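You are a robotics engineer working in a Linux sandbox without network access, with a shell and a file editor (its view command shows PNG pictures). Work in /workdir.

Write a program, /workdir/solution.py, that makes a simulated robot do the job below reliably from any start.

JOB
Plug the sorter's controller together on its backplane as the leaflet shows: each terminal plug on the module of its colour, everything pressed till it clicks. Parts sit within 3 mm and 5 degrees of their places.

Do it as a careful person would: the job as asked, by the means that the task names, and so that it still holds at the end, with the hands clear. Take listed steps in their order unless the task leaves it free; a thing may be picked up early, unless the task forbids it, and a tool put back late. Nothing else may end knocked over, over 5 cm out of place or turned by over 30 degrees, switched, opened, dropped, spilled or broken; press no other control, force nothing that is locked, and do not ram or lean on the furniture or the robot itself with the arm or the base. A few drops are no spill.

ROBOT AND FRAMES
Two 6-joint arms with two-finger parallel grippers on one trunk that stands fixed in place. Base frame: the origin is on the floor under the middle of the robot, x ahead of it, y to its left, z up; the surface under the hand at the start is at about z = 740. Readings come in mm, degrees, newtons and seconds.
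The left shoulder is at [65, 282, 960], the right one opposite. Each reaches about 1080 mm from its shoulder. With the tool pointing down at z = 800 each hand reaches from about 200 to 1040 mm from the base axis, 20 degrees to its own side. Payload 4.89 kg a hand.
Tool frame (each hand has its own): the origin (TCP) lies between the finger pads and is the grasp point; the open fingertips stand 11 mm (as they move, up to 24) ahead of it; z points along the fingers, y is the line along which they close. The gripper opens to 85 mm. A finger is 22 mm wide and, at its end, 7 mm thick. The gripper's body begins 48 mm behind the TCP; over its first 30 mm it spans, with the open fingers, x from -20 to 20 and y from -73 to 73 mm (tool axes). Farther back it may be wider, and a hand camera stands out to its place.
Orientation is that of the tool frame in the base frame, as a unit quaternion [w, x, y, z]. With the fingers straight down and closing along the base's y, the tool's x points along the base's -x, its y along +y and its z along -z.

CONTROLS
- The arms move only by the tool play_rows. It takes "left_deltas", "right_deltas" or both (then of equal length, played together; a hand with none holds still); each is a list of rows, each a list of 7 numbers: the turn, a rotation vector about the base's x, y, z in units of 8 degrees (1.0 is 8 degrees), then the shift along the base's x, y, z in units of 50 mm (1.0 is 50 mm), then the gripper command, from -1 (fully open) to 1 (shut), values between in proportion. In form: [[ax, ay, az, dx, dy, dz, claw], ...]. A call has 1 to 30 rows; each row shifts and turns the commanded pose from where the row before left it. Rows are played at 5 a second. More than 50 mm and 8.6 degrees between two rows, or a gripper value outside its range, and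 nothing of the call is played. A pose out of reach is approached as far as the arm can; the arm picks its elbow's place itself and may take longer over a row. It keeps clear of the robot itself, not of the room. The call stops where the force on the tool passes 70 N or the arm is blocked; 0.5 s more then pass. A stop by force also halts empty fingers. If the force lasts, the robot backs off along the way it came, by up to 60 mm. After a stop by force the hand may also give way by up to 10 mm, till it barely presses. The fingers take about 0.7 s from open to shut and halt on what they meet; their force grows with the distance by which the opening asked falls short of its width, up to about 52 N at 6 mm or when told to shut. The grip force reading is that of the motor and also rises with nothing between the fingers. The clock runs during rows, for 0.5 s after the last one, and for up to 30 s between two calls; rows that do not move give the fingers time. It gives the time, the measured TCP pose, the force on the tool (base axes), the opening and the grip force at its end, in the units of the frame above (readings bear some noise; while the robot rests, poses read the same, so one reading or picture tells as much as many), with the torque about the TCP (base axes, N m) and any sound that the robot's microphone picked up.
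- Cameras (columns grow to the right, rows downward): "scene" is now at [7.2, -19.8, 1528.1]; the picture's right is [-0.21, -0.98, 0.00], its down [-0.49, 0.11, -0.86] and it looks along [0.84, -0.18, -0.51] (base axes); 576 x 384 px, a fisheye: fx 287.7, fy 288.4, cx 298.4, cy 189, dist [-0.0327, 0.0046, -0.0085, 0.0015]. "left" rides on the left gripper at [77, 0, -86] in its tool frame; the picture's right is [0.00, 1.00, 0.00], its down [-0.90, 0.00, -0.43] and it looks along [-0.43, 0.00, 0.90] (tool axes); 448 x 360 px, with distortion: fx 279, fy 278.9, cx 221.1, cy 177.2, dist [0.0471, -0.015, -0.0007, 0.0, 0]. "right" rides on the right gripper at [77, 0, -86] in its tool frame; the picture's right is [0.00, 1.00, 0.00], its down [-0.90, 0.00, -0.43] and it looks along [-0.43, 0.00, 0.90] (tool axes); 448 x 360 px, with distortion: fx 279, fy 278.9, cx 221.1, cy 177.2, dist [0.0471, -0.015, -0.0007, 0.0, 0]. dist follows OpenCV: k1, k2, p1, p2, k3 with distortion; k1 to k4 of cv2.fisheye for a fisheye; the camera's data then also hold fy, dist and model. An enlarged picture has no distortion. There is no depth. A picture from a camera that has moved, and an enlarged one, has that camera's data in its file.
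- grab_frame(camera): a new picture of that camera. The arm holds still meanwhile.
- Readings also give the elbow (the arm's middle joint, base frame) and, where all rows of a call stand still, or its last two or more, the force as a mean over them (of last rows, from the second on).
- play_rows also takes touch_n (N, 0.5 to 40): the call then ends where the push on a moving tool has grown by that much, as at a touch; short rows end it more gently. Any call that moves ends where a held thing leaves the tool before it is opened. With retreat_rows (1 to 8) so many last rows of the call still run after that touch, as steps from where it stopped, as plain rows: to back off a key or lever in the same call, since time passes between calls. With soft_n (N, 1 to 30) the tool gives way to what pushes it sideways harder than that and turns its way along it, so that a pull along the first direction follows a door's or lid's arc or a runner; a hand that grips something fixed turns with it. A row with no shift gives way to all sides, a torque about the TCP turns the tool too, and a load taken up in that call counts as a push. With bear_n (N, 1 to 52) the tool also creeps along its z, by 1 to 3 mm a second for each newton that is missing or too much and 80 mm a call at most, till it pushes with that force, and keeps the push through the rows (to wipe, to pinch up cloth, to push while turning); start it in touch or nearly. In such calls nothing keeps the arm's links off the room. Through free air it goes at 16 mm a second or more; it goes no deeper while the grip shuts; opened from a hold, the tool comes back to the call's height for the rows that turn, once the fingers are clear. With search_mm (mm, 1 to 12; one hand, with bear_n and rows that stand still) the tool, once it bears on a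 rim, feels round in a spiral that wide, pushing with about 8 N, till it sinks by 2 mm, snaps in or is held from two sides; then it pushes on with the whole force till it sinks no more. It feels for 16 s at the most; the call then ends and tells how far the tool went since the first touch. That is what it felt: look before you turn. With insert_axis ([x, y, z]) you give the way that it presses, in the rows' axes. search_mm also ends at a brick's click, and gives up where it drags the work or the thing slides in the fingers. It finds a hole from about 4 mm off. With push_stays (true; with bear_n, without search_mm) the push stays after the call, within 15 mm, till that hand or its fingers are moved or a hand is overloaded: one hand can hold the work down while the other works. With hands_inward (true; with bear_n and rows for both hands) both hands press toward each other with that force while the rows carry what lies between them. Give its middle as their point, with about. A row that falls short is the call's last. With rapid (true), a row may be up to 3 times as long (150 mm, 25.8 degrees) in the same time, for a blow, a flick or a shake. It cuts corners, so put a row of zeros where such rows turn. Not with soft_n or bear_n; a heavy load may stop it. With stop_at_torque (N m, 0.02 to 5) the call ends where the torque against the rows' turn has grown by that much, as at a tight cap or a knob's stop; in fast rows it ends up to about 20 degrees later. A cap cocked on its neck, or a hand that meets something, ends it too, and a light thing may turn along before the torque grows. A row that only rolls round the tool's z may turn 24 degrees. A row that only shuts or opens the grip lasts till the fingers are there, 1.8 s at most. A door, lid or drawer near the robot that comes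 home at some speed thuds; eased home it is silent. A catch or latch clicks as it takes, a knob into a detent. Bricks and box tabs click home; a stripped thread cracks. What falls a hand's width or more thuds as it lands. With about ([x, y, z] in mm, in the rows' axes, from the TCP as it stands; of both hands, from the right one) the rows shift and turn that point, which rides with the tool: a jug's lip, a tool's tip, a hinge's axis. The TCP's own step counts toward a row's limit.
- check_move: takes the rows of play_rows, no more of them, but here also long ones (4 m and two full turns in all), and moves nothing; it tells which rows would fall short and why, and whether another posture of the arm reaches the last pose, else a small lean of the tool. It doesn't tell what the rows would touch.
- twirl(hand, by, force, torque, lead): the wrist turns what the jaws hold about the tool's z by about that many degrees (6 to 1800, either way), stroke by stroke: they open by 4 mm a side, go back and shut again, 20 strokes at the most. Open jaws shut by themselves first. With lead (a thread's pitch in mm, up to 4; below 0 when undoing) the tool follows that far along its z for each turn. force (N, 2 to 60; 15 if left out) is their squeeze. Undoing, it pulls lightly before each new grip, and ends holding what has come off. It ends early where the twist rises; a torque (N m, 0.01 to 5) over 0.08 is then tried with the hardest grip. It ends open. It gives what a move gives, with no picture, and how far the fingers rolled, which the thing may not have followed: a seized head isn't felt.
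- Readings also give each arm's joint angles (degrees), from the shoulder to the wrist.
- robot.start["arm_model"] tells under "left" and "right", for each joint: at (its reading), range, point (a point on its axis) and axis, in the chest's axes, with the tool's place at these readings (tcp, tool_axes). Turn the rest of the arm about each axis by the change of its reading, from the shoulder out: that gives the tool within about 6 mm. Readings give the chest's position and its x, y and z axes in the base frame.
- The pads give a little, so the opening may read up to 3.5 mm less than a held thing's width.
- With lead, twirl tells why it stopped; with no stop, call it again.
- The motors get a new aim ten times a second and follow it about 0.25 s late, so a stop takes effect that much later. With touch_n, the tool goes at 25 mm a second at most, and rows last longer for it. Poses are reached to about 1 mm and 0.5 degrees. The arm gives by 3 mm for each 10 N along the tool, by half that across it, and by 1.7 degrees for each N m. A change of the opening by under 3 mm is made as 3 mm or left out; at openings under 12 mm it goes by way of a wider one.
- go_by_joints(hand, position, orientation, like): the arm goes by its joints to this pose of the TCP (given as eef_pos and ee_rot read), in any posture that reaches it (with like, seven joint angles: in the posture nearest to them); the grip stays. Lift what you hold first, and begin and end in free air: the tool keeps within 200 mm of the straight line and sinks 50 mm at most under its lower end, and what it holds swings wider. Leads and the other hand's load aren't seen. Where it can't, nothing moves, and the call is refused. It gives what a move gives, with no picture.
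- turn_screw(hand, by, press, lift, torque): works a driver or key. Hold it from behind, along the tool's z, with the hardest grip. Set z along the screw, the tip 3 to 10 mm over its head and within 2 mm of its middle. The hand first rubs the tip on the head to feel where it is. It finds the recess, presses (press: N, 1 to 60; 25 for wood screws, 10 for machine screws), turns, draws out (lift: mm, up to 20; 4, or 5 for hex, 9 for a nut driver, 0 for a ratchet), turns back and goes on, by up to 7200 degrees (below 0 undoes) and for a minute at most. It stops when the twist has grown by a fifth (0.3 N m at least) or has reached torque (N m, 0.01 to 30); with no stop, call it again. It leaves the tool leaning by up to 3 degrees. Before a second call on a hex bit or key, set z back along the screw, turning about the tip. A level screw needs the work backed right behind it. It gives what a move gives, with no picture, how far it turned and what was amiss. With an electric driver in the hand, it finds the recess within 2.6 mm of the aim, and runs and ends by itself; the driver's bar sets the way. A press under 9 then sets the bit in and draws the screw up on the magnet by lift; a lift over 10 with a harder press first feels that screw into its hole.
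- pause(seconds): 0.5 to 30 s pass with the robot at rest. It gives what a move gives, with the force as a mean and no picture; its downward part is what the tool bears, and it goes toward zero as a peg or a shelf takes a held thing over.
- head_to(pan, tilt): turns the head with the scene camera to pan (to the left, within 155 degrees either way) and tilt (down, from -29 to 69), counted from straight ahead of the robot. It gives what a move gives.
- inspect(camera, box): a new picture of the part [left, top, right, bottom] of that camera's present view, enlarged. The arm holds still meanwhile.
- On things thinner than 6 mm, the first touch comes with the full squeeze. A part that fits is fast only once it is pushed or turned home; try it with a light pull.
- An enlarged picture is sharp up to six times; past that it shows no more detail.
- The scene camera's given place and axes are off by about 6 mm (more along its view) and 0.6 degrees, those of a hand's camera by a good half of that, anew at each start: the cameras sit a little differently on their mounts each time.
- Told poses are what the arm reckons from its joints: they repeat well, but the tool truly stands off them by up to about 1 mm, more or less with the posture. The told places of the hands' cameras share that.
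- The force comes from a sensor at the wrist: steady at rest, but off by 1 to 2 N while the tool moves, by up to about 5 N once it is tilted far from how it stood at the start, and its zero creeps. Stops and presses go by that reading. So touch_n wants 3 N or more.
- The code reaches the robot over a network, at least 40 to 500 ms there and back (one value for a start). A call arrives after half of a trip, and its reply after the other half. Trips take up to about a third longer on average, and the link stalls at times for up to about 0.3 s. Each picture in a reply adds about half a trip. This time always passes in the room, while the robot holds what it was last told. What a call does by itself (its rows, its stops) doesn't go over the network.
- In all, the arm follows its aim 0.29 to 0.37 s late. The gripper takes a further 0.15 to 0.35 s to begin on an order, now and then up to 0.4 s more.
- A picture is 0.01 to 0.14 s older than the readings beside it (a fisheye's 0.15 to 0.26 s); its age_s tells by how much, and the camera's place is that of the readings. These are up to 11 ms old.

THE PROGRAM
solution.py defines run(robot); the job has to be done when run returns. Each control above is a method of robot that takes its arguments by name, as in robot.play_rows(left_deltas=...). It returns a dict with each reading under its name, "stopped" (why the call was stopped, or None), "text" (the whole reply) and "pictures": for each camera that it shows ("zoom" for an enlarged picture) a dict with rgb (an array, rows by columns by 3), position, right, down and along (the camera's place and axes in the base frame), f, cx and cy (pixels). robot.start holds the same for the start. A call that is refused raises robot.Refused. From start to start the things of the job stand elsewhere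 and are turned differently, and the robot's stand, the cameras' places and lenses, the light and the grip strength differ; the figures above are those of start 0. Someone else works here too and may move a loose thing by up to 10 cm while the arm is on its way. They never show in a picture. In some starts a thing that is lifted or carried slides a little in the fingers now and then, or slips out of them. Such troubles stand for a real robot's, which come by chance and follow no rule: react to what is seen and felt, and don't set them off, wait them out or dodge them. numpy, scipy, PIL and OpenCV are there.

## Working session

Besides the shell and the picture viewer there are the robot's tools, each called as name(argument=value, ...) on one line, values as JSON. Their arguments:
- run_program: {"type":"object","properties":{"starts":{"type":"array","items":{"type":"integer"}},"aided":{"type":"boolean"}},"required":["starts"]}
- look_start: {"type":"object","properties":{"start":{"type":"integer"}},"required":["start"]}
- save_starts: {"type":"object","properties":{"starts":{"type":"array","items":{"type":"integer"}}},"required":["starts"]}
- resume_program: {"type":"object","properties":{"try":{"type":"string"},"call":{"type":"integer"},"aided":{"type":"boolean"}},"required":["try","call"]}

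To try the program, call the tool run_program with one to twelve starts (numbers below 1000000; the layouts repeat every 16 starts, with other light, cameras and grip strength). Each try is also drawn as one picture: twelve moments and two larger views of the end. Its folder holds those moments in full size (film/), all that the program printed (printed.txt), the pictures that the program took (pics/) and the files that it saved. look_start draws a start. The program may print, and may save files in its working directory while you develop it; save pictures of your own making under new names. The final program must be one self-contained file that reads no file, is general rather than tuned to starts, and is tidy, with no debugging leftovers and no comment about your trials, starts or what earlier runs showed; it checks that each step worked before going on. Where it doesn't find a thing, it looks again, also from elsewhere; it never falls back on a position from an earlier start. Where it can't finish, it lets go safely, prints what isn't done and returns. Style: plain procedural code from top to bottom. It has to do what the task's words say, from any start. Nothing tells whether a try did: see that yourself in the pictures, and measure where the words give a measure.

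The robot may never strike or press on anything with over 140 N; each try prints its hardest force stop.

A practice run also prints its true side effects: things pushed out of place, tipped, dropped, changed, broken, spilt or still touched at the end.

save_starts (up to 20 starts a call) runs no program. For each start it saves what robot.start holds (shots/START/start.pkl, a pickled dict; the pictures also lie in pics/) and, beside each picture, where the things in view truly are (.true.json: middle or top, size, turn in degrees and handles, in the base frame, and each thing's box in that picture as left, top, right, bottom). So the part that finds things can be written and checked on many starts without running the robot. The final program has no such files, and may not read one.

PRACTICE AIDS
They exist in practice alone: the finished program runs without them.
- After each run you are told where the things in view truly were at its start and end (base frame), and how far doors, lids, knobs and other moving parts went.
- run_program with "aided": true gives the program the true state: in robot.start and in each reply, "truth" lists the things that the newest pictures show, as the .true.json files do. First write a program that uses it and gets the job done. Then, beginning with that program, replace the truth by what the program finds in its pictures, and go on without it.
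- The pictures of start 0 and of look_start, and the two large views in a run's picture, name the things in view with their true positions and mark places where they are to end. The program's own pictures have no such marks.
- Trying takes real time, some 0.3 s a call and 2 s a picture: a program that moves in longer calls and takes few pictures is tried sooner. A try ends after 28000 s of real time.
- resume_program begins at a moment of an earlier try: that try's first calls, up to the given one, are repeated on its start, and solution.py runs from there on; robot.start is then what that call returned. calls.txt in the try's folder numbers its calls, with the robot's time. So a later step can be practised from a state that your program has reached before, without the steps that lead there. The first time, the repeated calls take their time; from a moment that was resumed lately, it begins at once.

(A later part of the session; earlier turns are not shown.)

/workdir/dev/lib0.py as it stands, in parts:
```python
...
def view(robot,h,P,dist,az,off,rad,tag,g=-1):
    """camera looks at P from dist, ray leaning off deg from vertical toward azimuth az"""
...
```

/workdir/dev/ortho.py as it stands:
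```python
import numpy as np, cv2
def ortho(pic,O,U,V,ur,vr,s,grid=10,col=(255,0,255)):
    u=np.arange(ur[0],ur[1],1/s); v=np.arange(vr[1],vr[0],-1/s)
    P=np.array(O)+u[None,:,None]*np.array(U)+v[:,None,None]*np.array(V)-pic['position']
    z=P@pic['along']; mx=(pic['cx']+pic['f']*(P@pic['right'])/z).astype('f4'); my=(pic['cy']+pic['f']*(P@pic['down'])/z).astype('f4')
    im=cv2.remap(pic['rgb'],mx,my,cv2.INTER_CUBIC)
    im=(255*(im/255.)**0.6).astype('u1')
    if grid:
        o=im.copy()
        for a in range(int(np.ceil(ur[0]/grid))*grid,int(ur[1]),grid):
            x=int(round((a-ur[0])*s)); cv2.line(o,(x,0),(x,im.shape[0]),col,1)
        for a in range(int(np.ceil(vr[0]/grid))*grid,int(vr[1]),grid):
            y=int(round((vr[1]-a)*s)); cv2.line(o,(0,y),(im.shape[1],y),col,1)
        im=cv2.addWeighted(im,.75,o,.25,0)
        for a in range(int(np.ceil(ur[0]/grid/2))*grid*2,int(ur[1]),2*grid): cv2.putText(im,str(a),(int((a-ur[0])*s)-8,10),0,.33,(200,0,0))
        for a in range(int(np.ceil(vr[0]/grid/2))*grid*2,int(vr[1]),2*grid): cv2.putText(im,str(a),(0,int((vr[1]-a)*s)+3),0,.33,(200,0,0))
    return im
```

View /workdir/pics/m1.png

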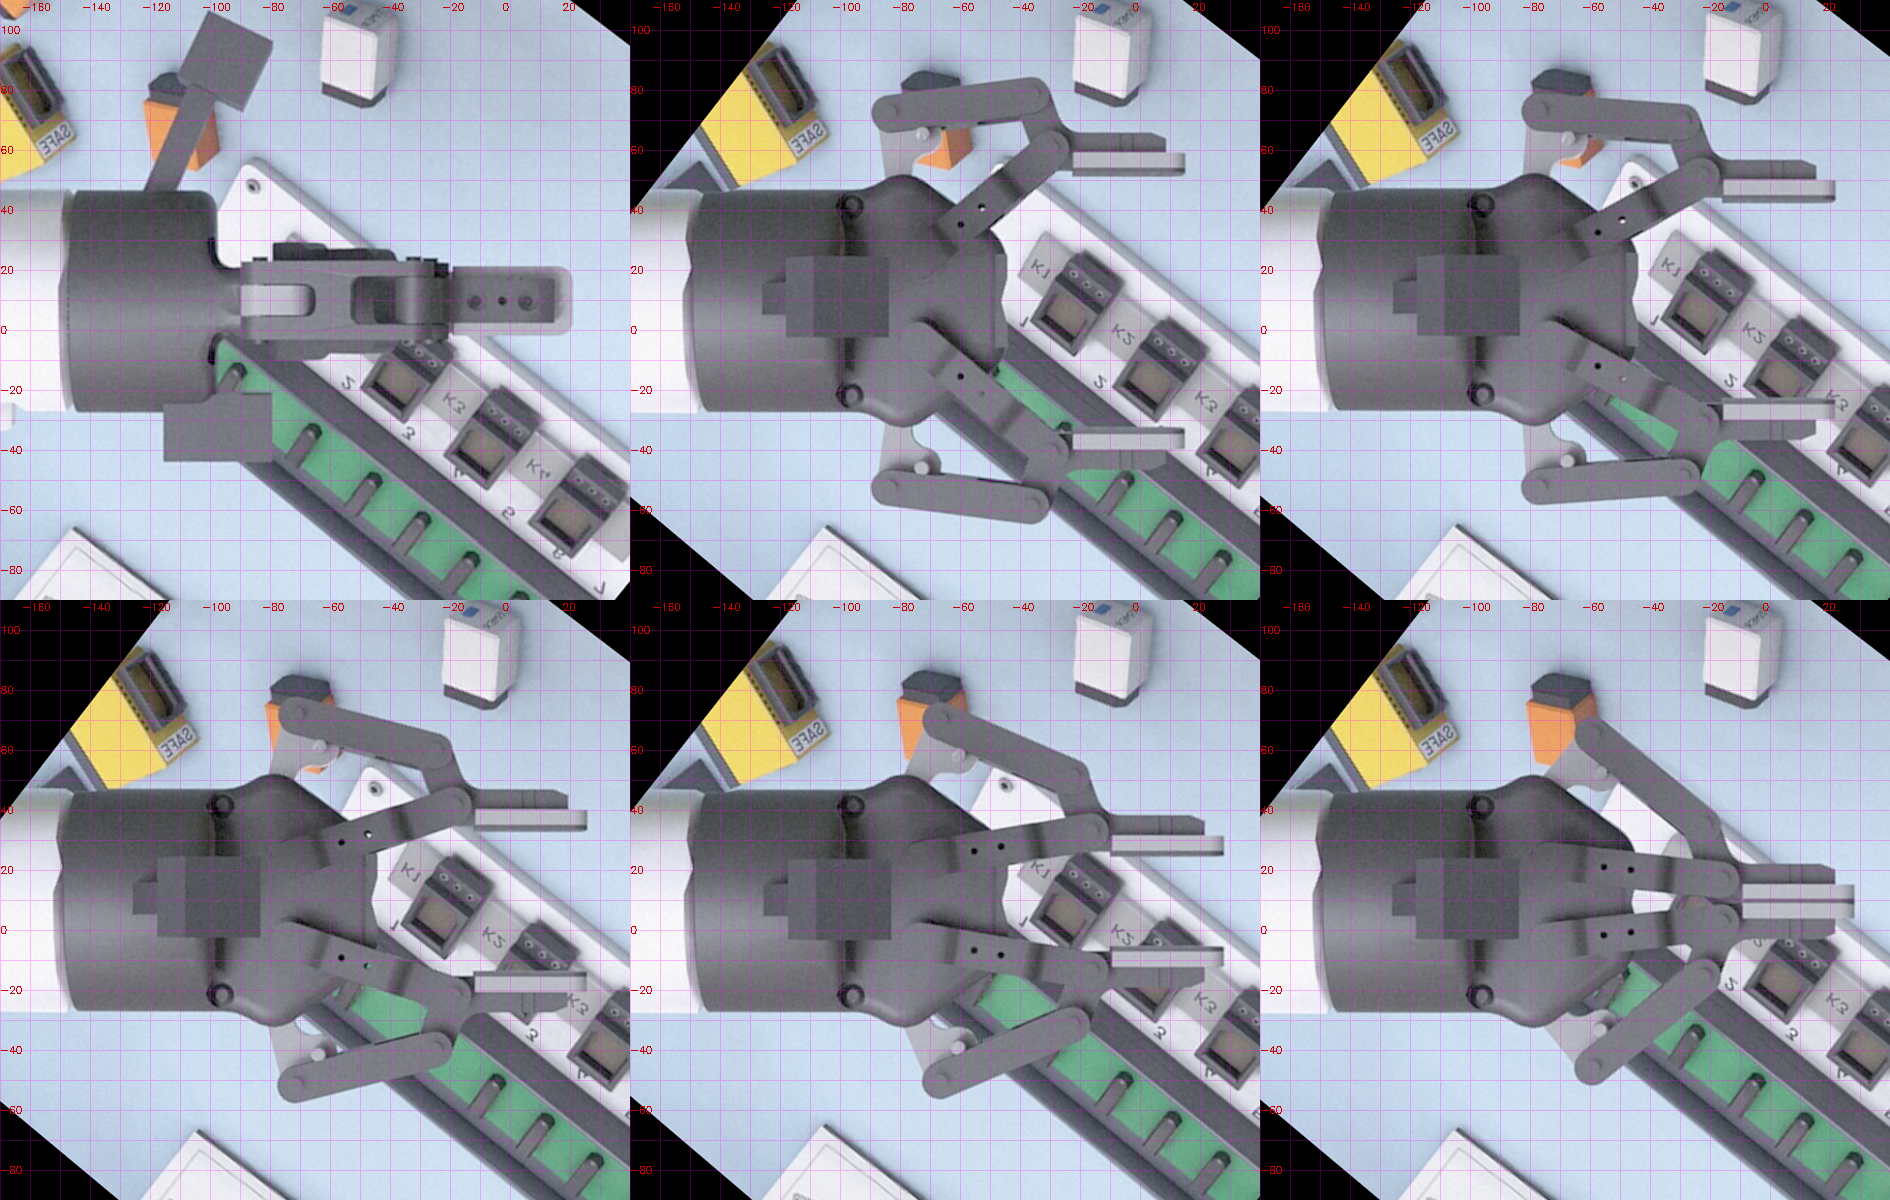

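```bash
cd /workdir; python3 - <<'EOF'
import sys; sys.path.insert(0,'/workdir/dev')
from ortho import *; import pickle
from scipy.optimize import least_squares
from scipy.spatial.transform import Rotation as Rot
L=pickle.load(open('/workdir/runs/006_start0/log.pkl','rb'))
# hand-clicked points in montage coordinates
tiles={12:(0,0),13:(448,0),16:(896,0),17:(1344,0),20:(0,358),21:(448,358),32:(896,358),33:(1344,358)}
pts={
'K1 front screw mid':{13:(699,110),17:(1477,158),21:(748,586),33:(1567,628)},
'K1 back screw mid':{13:(743,246),17:(1631,158),21:(598,587),33:(1472,518)},
'K1 back screw left':{13:(767,239),17:(1629,134),21:(599,612),33:(1452,535)},
'K2 front screw mid':{13:(531,172),17:(1511,288),21:(732,434),33:(1698,519)},
'K2 back screw mid':{13:(591,296),17:(1643,288),21:(593,435),33:(1601,416)},
'K1 top back left':{13:(785,218),17:(1616,131),21:(613,621),33:(1454,555)},
'K1 top front left':{13:(750,122),17:(1488,131),21:(737,621),33:(1527,643)},
'K1 floor back left':{13:(760,194),21:(633,613),33:(1466,562)},
'rail front left':{13:(815,72),17:(1473,26),21:(734,706),33:(1471,695)},
'rail back left':{13:(838,179),17:(1598,26),21:(619,707),33:(1403,611)},
'pcb front left':{12:(388,109),16:(1090,18),32:(995,678)},
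'pcb back left':{12:(406,210),16:(1241,18),32:(922,586)},
'blade1 top back left':{12:(337,230),16:(1209,111),20:(135,634),32:(983,544)},
'blade1 top back right':{12:(310,237),16:(1203,140),20:(137,607),32:(1004,528)},
'blade1 top nose left':{12:(314,167),16:(1099,120),20:(242,625),32:(1047,603)},
'blade2 top back left':{16:(1177,254),20:(148,481),32:(1117,447)},
'frontwall top outer left':{12:(409,72),16:(1030,17)},
'backwall top left':{12:(443,264),16:(1324,16)},
'floor back left':{12:(429,232),32:(896,576)},
}
names=list(pts)
def proj(pic,P,m):
    R=np.array([pic['right'],pic['down'],pic['along']])
    c=Rot.from_rotvec(m[3:]).inv().apply(R@(P-pic['position'])-m[:3])
    return np.array([pic['cx'],pic['cy']])+pic['f']*c[:2]/c[2]
def res(x):
    r=[x[:3]/3,x[3:6]/.005]
    for i,n in enumerate(names):
        for k,uv in pts[n].items(): r.append(proj(L[k]['pic'],x[6+3*i:9+3*i],x[:6])-(np.array(uv)-tiles[k]))
    return np.concatenate(r)
s=least_squares(res,np.r_[np.zeros(6),np.tile([850,150,750.],len(names))],loss='soft_l1')
print(s.x[:3],np.degrees(s.x[3:6]),np.std(s.fun))
for i,n in enumerate(names): print(n,s.x[6+3*i:9+3*i].round(1))
def fix(pic):
    m=s.x[:6]; R=np.array([pic['right'],pic['down'],pic['along']]).T
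    q=dict(pic); q['position']=pic['position']+R@m[:3]; q['right'],q['down'],q['along']=(R@Rot.from_rotvec(m[3:]).as_matrix()).T
    return q
ims=[ortho(fix(L[k]['pic']),[848,53,746],[0,-1,0],[1,0,0],(-170,170),(-105,105),4) for k in (11,)]
cv2.imwrite('/workdir/pics/m1.png',np.vstack(ims)[...,::-1])
EOF
```

```text
[ 1.08821491 -2.57242903 -1.00145163] [-0.04164997  0.0797099   0.32081644] 2.197719785732361
K1 front screw mid [784.9 127.5 763.6]
K1 back screw mid [828.4 127.3 763.4]
K1 back screw left [828.4 135.1 763.4]
K2 front screw mid [784.6  75.9 763.3]
K2 back screw mid [828.3  75.9 763.4]
K1 top back left [824.4 137.9 763.4]
K1 top front left [790.6 140.  768.9]
K1 floor back left [818.5 135.9 761.4]
rail front left [789.5 160.7 753.1]
rail back left [822.1 160.5 752.8]
pcb front left [873.  172.7 758.5]
pcb back left [910.7 172.4 758.3]
blade1 top back left [906.3 150.7 764.4]
blade1 top back right [906.2 142.6 764.9]
blade1 top nose left [876.7 149.1 767.3]
blade2 top back left [906.6 100.8 763.5]
frontwall top outer left [857.3 178.2 769.1]
backwall top left [926.2 178.5 770.2]
floor back left [906.5 175.3 776.4]
```

View /workdir/pics/m1.png

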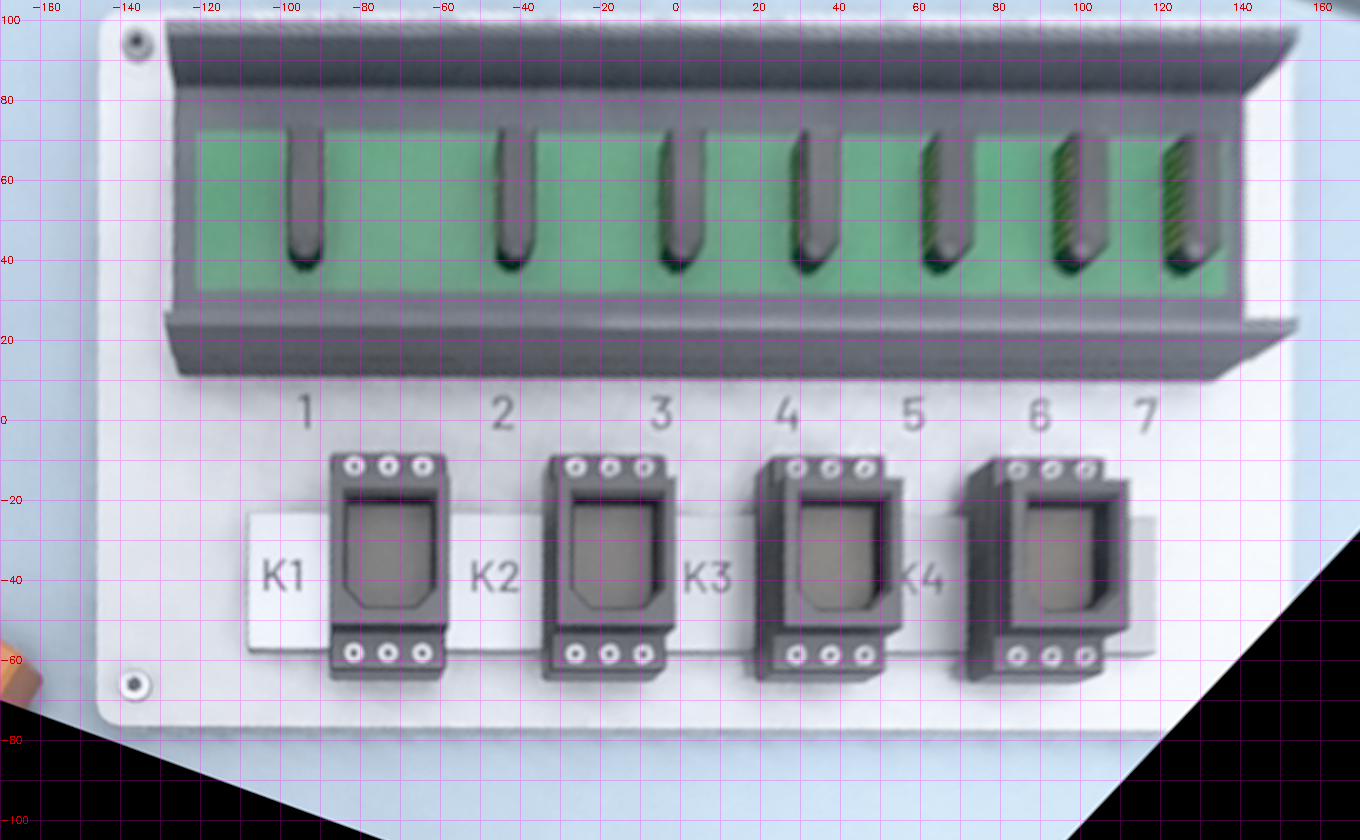

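```bash
mkdir -p /workdir/src; cd /workdir; cat > src/10_geom.py <<'EOF'
# ---------------------------------------------------------------- geometry

X, Y, Z = np.eye(3)


def turn(degrees):
    """Rotation matrix of a rotation vector in degrees."""
    return cv2.Rodrigues(np.radians(np.asarray(degrees, float)))[0]


def turn_of(matrix):
    """Rotation vector, in degrees, of a rotation matrix."""
    return np.degrees(Rotation.from_matrix(matrix[:3, :3]).as_rotvec())


def frame(origin=(0, 0, 0), axes=np.eye(3)):
    """A pose as a 4 x 4 matrix."""
    pose = np.eye(4)
    pose[:3, :3] = axes
    pose[:3, 3] = origin
    return pose


def carried(pose, points):
    """Points given in a pose's own axes, expressed in the outer ones."""
    return np.asarray(points, float) @ pose[:3, :3].T + pose[:3, 3]


def shifted(pose, step):
    return frame(step) @ pose


def nudged(pose, change):
    """The pose shifted by change[:3] and turned about its origin by change[3:]."""
    return frame(pose[:3, 3] + change[:3], turn(change[3:]) @ pose[:3, :3])


def apart(one, other):
    """Distance and angle between two poses."""
    return norm(one[:3, 3] - other[:3, 3]), norm(turn_of(inv(one) @ other))


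def unit(vectors):
    return vectors / (norm(vectors, axis=-1, keepdims=True) + 1e-12)


def heading(vector):
    return np.degrees(np.arctan2(vector[1], vector[0]))


EOF
cat > src/20_shapes.py <<'EOF'
# ------------------------------------------------------------------ shapes

def ring(width, depth, z, front=0.0, back=0.0, x=0.0, y=0.0):
    """A level rectangle with its front and back corners cut off."""
    a, b = width / 2, depth / 2
    outline = [(-a + front, -b), (a - front, -b), (a, -b + front), (a, b - back),
               (a - back, b), (-a + back, b), (-a, b - back), (-a, -b + front)]
    return np.array([(x + u, y + v, z) for u, v in outline])


def cap(outline, paint):
    """The flat face inside a ring, as quadrilaterals."""
    return [(outline[list(quad)], paint) for quad in ((0, 1, 2, 7), (7, 2, 3, 6), (6, 3, 4, 5))]


def loft(rings, paint, top_paint=None):
    """The skin over a stack of rings, closed at both ends."""
    faces = cap(rings[0][::-1], paint) + cap(rings[-1], top_paint or paint)
    for low, high in zip(rings, rings[1:]):
        faces += [(np.array([low[i - 1], low[i], high[i], high[i - 1]]), paint) for i in range(8)]
    return faces


def block(width, depth, bottom, top, bevel, paint, x=0.0, y=0.0):
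    """A box with bevelled edges."""
    inner = width - 2 * bevel, depth - 2 * bevel
    return loft([ring(*inner, bottom, 0, 0, x, y), ring(width, depth, bottom + bevel, bevel, bevel, x, y),
                 ring(width, depth, top - bevel, bevel, bevel, x, y), ring(*inner, top, 0, 0, x, y)], paint)


def patch(width, depth, x, y, z, paint):
    return cap(ring(width, depth, z, 0, 0, x, y), paint)


def disc(diameter, x, y, z, paint):
    return cap(ring(diameter, diameter, z, 0.293 * diameter, 0.293 * diameter, x, y), paint)


def moved(faces, pose):
    return [(carried(pose, quad), paint) for quad, paint in faces]


def build(faces):
    """A model: its quadrilaterals, grouped into flat surfaces, and the edges of those."""
    quads = np.array([quad for quad, _ in faces])
    areas = np.cross(quads[:, 2] - quads[:, 0], quads[:, 3] - quads[:, 1])
    real = np.flatnonzero(norm(areas, axis=1) > 1e-6)
    normals = unit(areas)
    surfaces, surface, edges = {}, [], {}
    for k in real:
        plane = (faces[k][1], *normals[k].round(2), round(normals[k] @ quads[k, 0], 2))
        surface.append(surfaces.setdefault(plane, len(surfaces)))
        for i in range(4):
            ends = tuple(sorted(map(tuple, quads[k, [i - 1, i]].round(3))))
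            edges.setdefault(ends, []).append(surface[-1])
    edges = np.array([ends for ends, sides in edges.items() if len(set(sides)) == len(sides)])
    low, high = quads.min((0, 1)), quads.max((0, 1))
    return {"quads": quads[real], "normals": normals[real], "surface": np.array(surface),
            "paint": [plane[0] for plane in surfaces],
            "edges": edges[norm(edges[:, 0] - edges[:, 1], axis=1) > 1.6],
            "middle": (low + high) / 2, "half": (high - low) / 2}


EOF
cat > src/30_fit.py <<'EOF'
# ----------------------------------------------- fitting models to pictures

def project(view, points):
    """Pixels and depths of base-frame points in a view."""
    local = (points - view["pose"][:3, 3]) @ view["pose"][:3, :3]
    depth = np.maximum(local[..., 2], 1.0)
    return view["centre"] + view["f"] * local[..., :2] / depth[..., None], depth


def on_level(view, pixels, height):
    """Where the rays of pixels meet a level plane."""
    flat = (np.asarray(pixels, float) - view["centre"]) / view["f"]
    rays = flat @ view["pose"][:3, :2].T + view["pose"][:3, 2]
    eye = view["pose"][:3, 3]
    return eye + rays * (height - eye[2]) / np.minimum(rays[..., 2:], -1e-3)


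def inside(view, pixels, margin):
    size = np.array(view["image"].shape[1::-1])
    return np.all((pixels > margin) & (pixels < size - 1 - margin), axis=-1)


def sample(image, pixels):
    """Colours at a rows x columns x 2 array of pixel positions."""
    return cv2.remap(image, pixels.astype(np.float32), None, cv2.INTER_LINEAR,
                     borderMode=cv2.BORDER_REPLICATE)


def flatten(view, bodies):
    """The faces that (model, pose) bodies turn to a view, as linear tests in its pixels."""
    eye, axes = view["pose"][:3, 3], view["pose"][:3, :3]
    size = np.array(view["image"].shape[1::-1])
    tests, surfaces, count = [], [], 0
    for model, pose in bodies:
        quads, normals = carried(pose, model["quads"]), model["normals"] @ pose[:3, :3].T
        offset = np.sum(normals * (quads[:, 0] - eye), axis=1)
        pixels, depth = project(view, quads)
        shown = ((offset < -1e-3) & (depth.min(1) > 5) & np.all(pixels.max(1) > 0, axis=1)
                 & np.all(pixels.min(1) < size, axis=1))
        corners = pixels[shown] - view["centre"]
        inward = unit(np.roll(corners, -1, axis=1) - corners + 0.0)[..., ::-1] * [1, -1]
        inward[norm(np.roll(corners, -1, axis=1) - corners, axis=2) < 1e-6] = 0
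        sides = np.dstack([inward, 1e-3 - np.sum(inward * corners, axis=2)])
        nearness = normals[shown] @ axes / offset[shown, None] / [view["f"], view["f"], 1]
        tests.append(np.concatenate([sides, nearness[:, None]], axis=1))
        surfaces.append(model["surface"][shown] + count)
        count += len(model["paint"])
    backdrop = np.tile([0, 0, 1e-6], (1, 5, 1))
    tests = np.concatenate(tests + [backdrop]).transpose(1, 2, 0).astype(np.float32)
    return {"tests": np.ascontiguousarray(tests), "surface": np.concatenate(surfaces + [[-1]]),
            "centre": view["centre"]}


def cast(flat, pixels):
    """The surface (-1 for none) that shows at each pixel, and its depth."""
    points = np.ones((pixels.size // 2, 3), np.float32)
    points[:, :2] = pixels.reshape(-1, 2) - flat["centre"]
    surface, depth = np.empty(len(points), int), np.empty(len(points))
    for start in range(0, len(points), 500):
        some = slice(start, start + 500)
        values = points[some] @ flat["tests"]
        nearness = values[4] * (values[:4].min(0) >= 0)
        surface[some] = flat["surface"][nearness.argmax(1)]
        depth[some] = 1 / nearness.max(1)
    return surface.reshape(pixels.shape[:-1]), depth.reshape(pixels.shape[:-1])


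def visible_edges(view, flat, model, pose, spacing):
    """Points along a model's unhidden edges: in its own axes, as pixels, and their normals."""
    ends, _ = project(view, carried(pose, model["edges"]))
    along = ends[:, 1] - ends[:, 0]
    counts = np.minimum(norm(along, axis=1) / spacing + 0.7, 100).astype(int)
    edge = np.repeat(np.arange(len(counts)), counts)
    share = (np.arange(len(edge)) - (np.cumsum(counts) - counts)[edge] + 0.5) / counts[edge]
    points = model["edges"][edge, 0] * (1 - share[:, None]) + model["edges"][edge, 1] * share[:, None]
    pixels, depth = project(view, carried(pose, points))
    keep = np.flatnonzero(inside(view, pixels, 5))
    keep = keep[cast(flat, pixels[keep])[1] > depth[keep] - 0.3]
    return points[keep], pixels[keep], unit(along[edge[keep]])[:, ::-1] * [1, -1]


def surface_colours(model, surfaces, seen):
    """Each surface's colour; one too narrow to be told takes that of its paint."""
    core = np.zeros(surfaces.shape, bool)
    core[:, 1:-1] = (surfaces[:, 1:-1] == surfaces[:, 2:]) & (surfaces[:, 1:-1] == surfaces[:, :-2])
    paints = np.array(model["paint"])
    colours = np.zeros((len(paints), 3))
    for paint in set(model["paint"]):
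        where = np.isin(surfaces, np.flatnonzero(paints == paint))
        if where.any():
            colours[paints == paint] = np.median(seen[where], axis=0)
    surfaces, seen = surfaces[core], seen[core]
    for k in np.unique(surfaces[(surfaces >= 0) & (surfaces < len(paints))]):
        colours[k] = np.median(seen[surfaces == k], axis=0)
    return colours


def match_edges(view, model, pose, others, step):
    """Finds a model's edges near where a pose puts them, within four steps of so many pixels.

    The run of colours that the model predicts across each edge is slid over the picture's.
    """
    flat = flatten(view, [(model, pose)] + view["fingers"] + list(others))
    points, pixels, normals = visible_edges(view, flat, model, pose, 7 + 2 * step)
    if len(points) < 8:
        return None
    across = pixels[:, None] + normals[:, None] * (np.arange(-8.5, 9) * step)[:, None]
    seen = sample(cv2.GaussianBlur(view["image"], (0, 0), 0.7 * step), across)
    surfaces, depth = cast(flat, across[:, 4:14])
    own = (surfaces >= 0) & (surfaces < len(model["paint"]))
    colours = surface_colours(model, surfaces, seen[:, 4:14])
    beyond = np.repeat(seen[:, [3, 14]], 5, axis=1)
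    expected = np.diff(np.where(own[..., None], colours[surfaces * own], beyond), axis=1)
    expected = ndimage.gaussian_filter1d(expected, np.hypot(0.7, 0.7 / step), axis=1, mode="constant")
    slopes = sliding_window_view(np.diff(seen, axis=1), 9, axis=1)
    window = np.array([0.3, 0.7, 1, 1, 1, 1, 1, 0.7, 0.3])
    agreement = np.einsum("nscw,nwc,w->ns", slopes, expected, window)
    strength = np.einsum("nwc,nwc,w->n", expected, expected, window)[:, None]
    found = np.einsum("nscw,nscw,w->ns", slopes, slopes, window)
    likeness = agreement / (0.5 * np.sqrt(strength * found) + 0.25 * (strength + found) + 2)
    best = 1 + (likeness - 0.012 * np.arange(-4, 5) ** 2)[:, 1:-1].argmax(1)
    before, peak, after = (likeness[np.arange(len(best)), best + i] for i in (-1, 0, 1))
    shift = best - 4 + np.clip((after - before) / np.maximum(4 * peak - 2 * (before + after), 1e-6), -1, 1)
    contrast = np.sum(expected[:, 4] ** 2, axis=1)
    clear = contrast / (contrast + 60)
    return {"points": points, "normals": normals, "clear": clear, "view": view,
            "pixels": pixels + normals * (shift * step)[:, None],
            "weights": clear * np.clip((peak - 0.4) / 0.4, 0, 1)}


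def misses(match, pose):
    """How many pixels each matched edge point lies from where a pose puts it."""
    pixels, _ = project(match["view"], carried(pose, match["points"]))
    return np.sum((pixels - match["pixels"]) * match["normals"], axis=1)


def refine(model, pose, views, play, others=(), steps=(4, 4, 2, 2, 1, 1), axes=np.eye(3)):
    """The nearby pose that fits the views best, and the share of edges that bear it out.

    play is how far the pose may be off: three shifts and three turns along the given axes.
    """
    spread = np.kron(np.eye(2), axes) * np.asarray(play, float)
    change, matches = np.zeros(6), []
    for step in steps:
        matches = [match_edges(view, model, nudged(pose, spread @ change), others, step) for view in views]
        matches = [match for match in matches if match]
        if not matches:
            return pose, 0.0
        trust = np.concatenate([match["weights"] for match in matches])
        tried = [nudged(pose, spread @ (change + small)) for small in np.eye(7, 6) * 1e-2]
        errors = np.array([np.concatenate([misses(match, one) for match in matches]) for one in tried]) / step
        slope, update = (errors[:6] - errors[6]) * 1e2, np.zeros(6)
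        for scale in (3, 1.5, 1, 0.7, 0.7):
            weights = trust / (1 + ((errors[6] + update @ slope) / scale) ** 2) / 6
            update = -np.linalg.solve(slope * weights @ slope.T + np.eye(6), slope * weights @ errors[6] + change)
        change += update
    pose = nudged(pose, spread @ change)
    good = sum(np.sum(match["weights"] * np.exp(-(misses(match, pose) / steps[-1]) ** 2 / 2)) for match in matches)
    return pose, good / (sum(match["clear"].sum() for match in matches) + 3)


EOF
cat > dev/head.py <<'EOF'
import cv2
import numpy as np
from numpy.lib.stride_tricks import sliding_window_view
from numpy.linalg import inv, norm
from scipy import ndimage
from scipy.optimize import least_squares
from scipy.spatial.transform import Rotation
import pickle,time,sys,glob,json
np.set_printoptions(suppress=True,linewidth=160)
def as_view(pic,mount=np.eye(4)):
    A=np.array([pic['right'],pic['down'],pic['along']]).T
    A=Rotation.from_matrix(A).as_matrix()
    return dict(told=frame(pic['position'],A),pose=frame(pic['position'],A)@mount,f=pic['f'],centre=np.array([pic['cx'],pic['cy']]),image=pic['rgb'].astype(np.float32),fingers=[])
def overlay(view,bodies,s=2,col=(255,0,255),gamma=.7):
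    im=cv2.resize((255*(np.clip(view['image'],0,255)/255)**gamma).astype('u1'),None,fx=s,fy=s,interpolation=cv2.INTER_CUBIC)
    flat=flatten(view,list(bodies)+view['fingers'])
    for m,p in bodies:
        _,px,_=visible_edges(view,flat,m,p,2.5)
        for q in ((px+.5)*s-.5).round().astype(int): im[q[1],q[0]]=col
    return im
def sheet(ims,path,cols=3):
    h=max(i.shape[0] for i in ims); w=max(i.shape[1] for i in ims)
    W=np.zeros((h*((len(ims)+cols-1)//cols),w*cols,3),'u1')
    for k,i in enumerate(ims): W[h*(k//cols):h*(k//cols)+i.shape[0],w*(k%cols):w*(k%cols)+i.shape[1]]=i
    cv2.imwrite(path,W[...,::-1])
EOF
cat > dev/measure.py <<'EOF'
exec(open('/workdir/dev/head.py').read())
for f in ('10_geom','20_shapes','30_fit'): exec(open(f'/workdir/src/{f}.py').read())
def plate(d):
    f=loft([ring(d['pw'],d['pd'],0,2.5,2.5,d['px'],d['py']),ring(d['pw'],d['pd'],6,2.5,2.5,d['px'],d['py'])],'steel')
    f+=block(d['rw'],d['rd'],6.01,d['rz'],0,'rail',d['rx'],d['ry'])
    f+=block(d['cw'],2*d['wi'],6.01,d['cz'],0,'dark')
    f+=patch(d['gw'],d['gd'],0,0,d['gz'],'board')
    for s in (0,180):
        f+=moved(loft([ring(d['cw'],d['wo']-d['wi'],6.01,y=(d['wo']+d['wi'])/2),ring(d['cw'],d['wo']-d['wi'],d['wz1'],y=(d['wo']+d['wi'])/2),ring(d['cw'],d['wt'],d['wz'],y=d['wo']-d['wt']/2)],'dark'),frame(axes=turn(Z*s)))
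    for i in range(7):
        x=d['b%d'%i]
        f+=loft([ring(d['bw'],d['bd'],d['gz'],d['bc'],0,x,d['by']),ring(d['bw'],d['bd'],d['bz']-d['bb'],d['bc'],0,x,d['by']),ring(d['bw']-2*d['bb'],d['bd']-2*d['bb'],d['bz'],d['bc']-.586*d['bb'],0,x,d['by'])],'black')
    for i in range(4):
        x=d['sx']+d['sp']*(i-1.5); y=d['sy']
        f+=block(d['sw'],d['sd'],d['rz'],d['sz'],d['sb'],'black',x,y)
        f+=loft([ring(d['tw'],d['td'],d['sz'],0,0,x,y),ring(d['tw'],d['td'],d['tz'],0,0,x,y),ring(d['hw']+2*d['hb'],d['hd']+2*d['hb'],d['tz'],d['hc']+.586*d['hb'],0,x,y),ring(d['hw'],d['hd'],d['tz']-d['hbz'],d['hc'],0,x,y),ring(d['hw'],d['hd'],d['hz'],d['hc'],0,x,y)],'black','brass')
        for a in (-1,0,1):
            for b in (-1,1): f+=disc(d['kd'],x+a*d['kx'],y+b*d['ky'],d['kz'],'screw')
    return f
PLATE=dict(pw=292,pd=174,px=0,py=-43,rw=218,rd=33,rz=9,rx=0,ry=-85.3,cw=250,wi=29.6,wo=35,wz1=23,wz=27,wt=1.5,cz=14,gz=14.3,gw=240,gd=38,
 b0=-96,b1=-47,b2=-8,b3=23,b4=54,b5=85,b6=111,bw=8,bd=30,bc=2.5,by=0,bz=21,bb=.6,sx=-.5,sp=51,sy=-85.3,sw=26,sd=52,sz=18.5,sb=.6,tw=26,td=34,tz=25.5,hw=19,hd=26,hb=.8,hbz=1.5,hc=4,hz=18.7,kd=4.4,kx=7.8,ky=21.8,kz=19.3)
def fit(fn,d,pose,pics,mount,free_mount=True,fixed=(),steps=(4,4,3,2,2,1,1,1),sd=2.,tilt=.01,zs=3,show=None,vs=(.4,.05),extra=None):
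    keys=[k for k in d if k not in fixed]; n=len(pics); d=dict(d); d0=dict(d)
    off=np.zeros((n,6)); m=np.array(mount,float); pose0=pose; ch=np.zeros(6)
    def cam(i,m,off): 
        t=as_views[i]['told']; return nudged(t,off[i])@frame(m[:3],turn(m[3:]))
    as_views=[as_view(p) if 'rgb' in p else p for p in pics]
    for step in steps:
        faces=fn(d); model=build(faces); Q=np.array([q for q,_ in faces])
        dQ=np.array([(np.array([q for q,_ in fn({**d,k:d[k]+.01})])-Q)/.01 for k in keys]).reshape(len(keys),-1,4,3)
        A=Q.reshape(-1,3); B=np.roll(Q,1,1).reshape(-1,3); dA=dQ.reshape(len(keys),-1,3); dB=np.roll(dQ,1,2).reshape(len(keys),-1,3)
        ms=[]
        for i,v in enumerate(as_views):
            v['pose']=cam(i,m,off); mt=match_edges(v,model,nudged(pose0,ch),extra[i] if extra else [],step)
            if mt is None: continue
            P=mt['points']; e=B-A; t=np.clip(np.einsum('nec,ec->ne',P[:,None]-A,e)/((e*e).sum(1)+1e-9),0,1)
            j=norm(A+t[...,None]*e-P[:,None],axis=2).argmin(1); t=t[np.arange(len(P)),j][:,None]
            mt['dP']=dA[:,j]*(1-t)+dB[:,j]*t; mt['i']=i; ms.append(mt)
        W=np.concatenate([mt['weights'] for mt in ms])
        def res(x):
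            r=[]
            for mt in ms:
                v=dict(mt['view']); v['pose']=cam(mt['i'],m+x[:6],off+x[12:12+6*n].reshape(n,6))
                r.append(misses({**mt,'view':v,'points':mt['points']+np.tensordot(x[12+6*n:],mt['dP'],1)},nudged(pose0,ch+x[6:12])))
            return np.concatenate(r)/step
        N=12+6*n+len(keys); r0=res(np.zeros(N)); J=np.array([(res(e*1e-3)-r0)*1e3 for e in np.eye(N)])
        sig=np.r_[np.array([3,3,3,.4,.4,.4])*(1 if free_mount else .01),10,10,zs,tilt,tilt,10,np.tile([vs[0]]*3+[vs[1]]*3,n),[sd]*len(keys)]
        cur=np.r_[m-(0 if free_mount else mount),ch,off.ravel(),[d[k]-d0[k] for k in keys]]
        x=np.zeros(N); damp=np.r_[np.zeros(12+6*n),[3.]*len(keys)]
        for sc in (3,1.5,1,.7,.7):
            w=W/(1+((r0+x@J)/sc)**2)/6; H=J*w@J.T+np.diag(sig**-2+damp)
            x=-np.linalg.solve(H,J*w@r0+cur/sig**2)
        m=m+x[:6]; ch=ch+x[6:12]; off=off+x[12:12+6*n].reshape(n,6)
        for k,v in zip(keys,x[12+6*n:]): d[k]+=v
    r=r0+x@J; print('rms',np.sqrt(np.sum(w*r*r)/w.sum()).round(2),'good',np.sum(W*np.exp(-r*r/2))/sum(mt['clear'].sum() for mt in ms))
    pose=nudged(pose0,ch)
    print('mount',m.round(2),'middle',carried(pose,model['middle']).round(2),'origin',pose[:3,3].round(2),'ch',ch.round(2)); print('off rms',off.std(0).round(2))
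    print(', '.join(f'{k}={d[k]:.2f}' for k in d))
    model=build(fn(d))
    for i,v in enumerate(as_views): v['pose']=cam(i,m,off)
    return d,pose,m,[overlay(as_views[i],[(model,pose)]) for i in (show or [])]
EOF
cat > dev/m1.py <<'EOF'
exec(open('/workdir/dev/measure.py').read())
L=pickle.load(open('/workdir/runs/006_start0/log.pkl','rb'))
pics=[e['pic'] for e in L if e['tag'] in('plate','platez')]
t=time.time()
d,pose,m,ims=fit(plate,PLATE,frame([891.8,52,744],turn(Z*-90.2)),pics,[1.09,-2.57,-1,-.04,.08,.32],show=[0,1,2,7],zs=5,steps=(3,3,3,2,2,2,1,1,1,1))
print(time.time()-t)
sheet(ims,'/workdir/pics/m1.png',2)
EOF
python3 dev/m1.py
```

```text
rms 0.31 good 0.8188161906438842
mount [ 0.79 -3.28 -0.83 -0.24  0.22  0.08] middle [847.51  51.52 756.33] origin [891.76  50.85 743.  ] ch [-0.04 -1.15 -1.    0.   -0.    0.23]
off rms [0.2  0.1  0.18 0.01 0.01 0.01]
pw=291.97, pd=172.80, px=-0.87, py=-44.13, rw=218.19, rd=32.41, rz=9.95, rx=-0.27, ry=-85.91, cw=255.14, wi=28.91, wo=34.59, wz1=21.05, wz=26.62, wt=3.05, cz=15.34, gz=14.40, gw=240.47, gd=37.71, b0=-95.92, b1=-46.94, b2=-7.84, b3=23.39, b4=54.56, b5=85.79, b6=112.07, bw=8.92, bd=29.65, bc=2.96, by=-0.06, bz=22.83, bb=1.30, sx=0.74, sp=51.38, sy=-85.02, sw=27.27, sd=50.99, sz=19.81, sb=0.63, tw=26.82, td=33.89, tz=26.68, hw=19.23, hd=25.17, hb=1.17, hbz=1.36, hc=4.11, hz=18.67, kd=4.30, kx=7.90, ky=21.76, kz=20.47
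49.38448619842529
```

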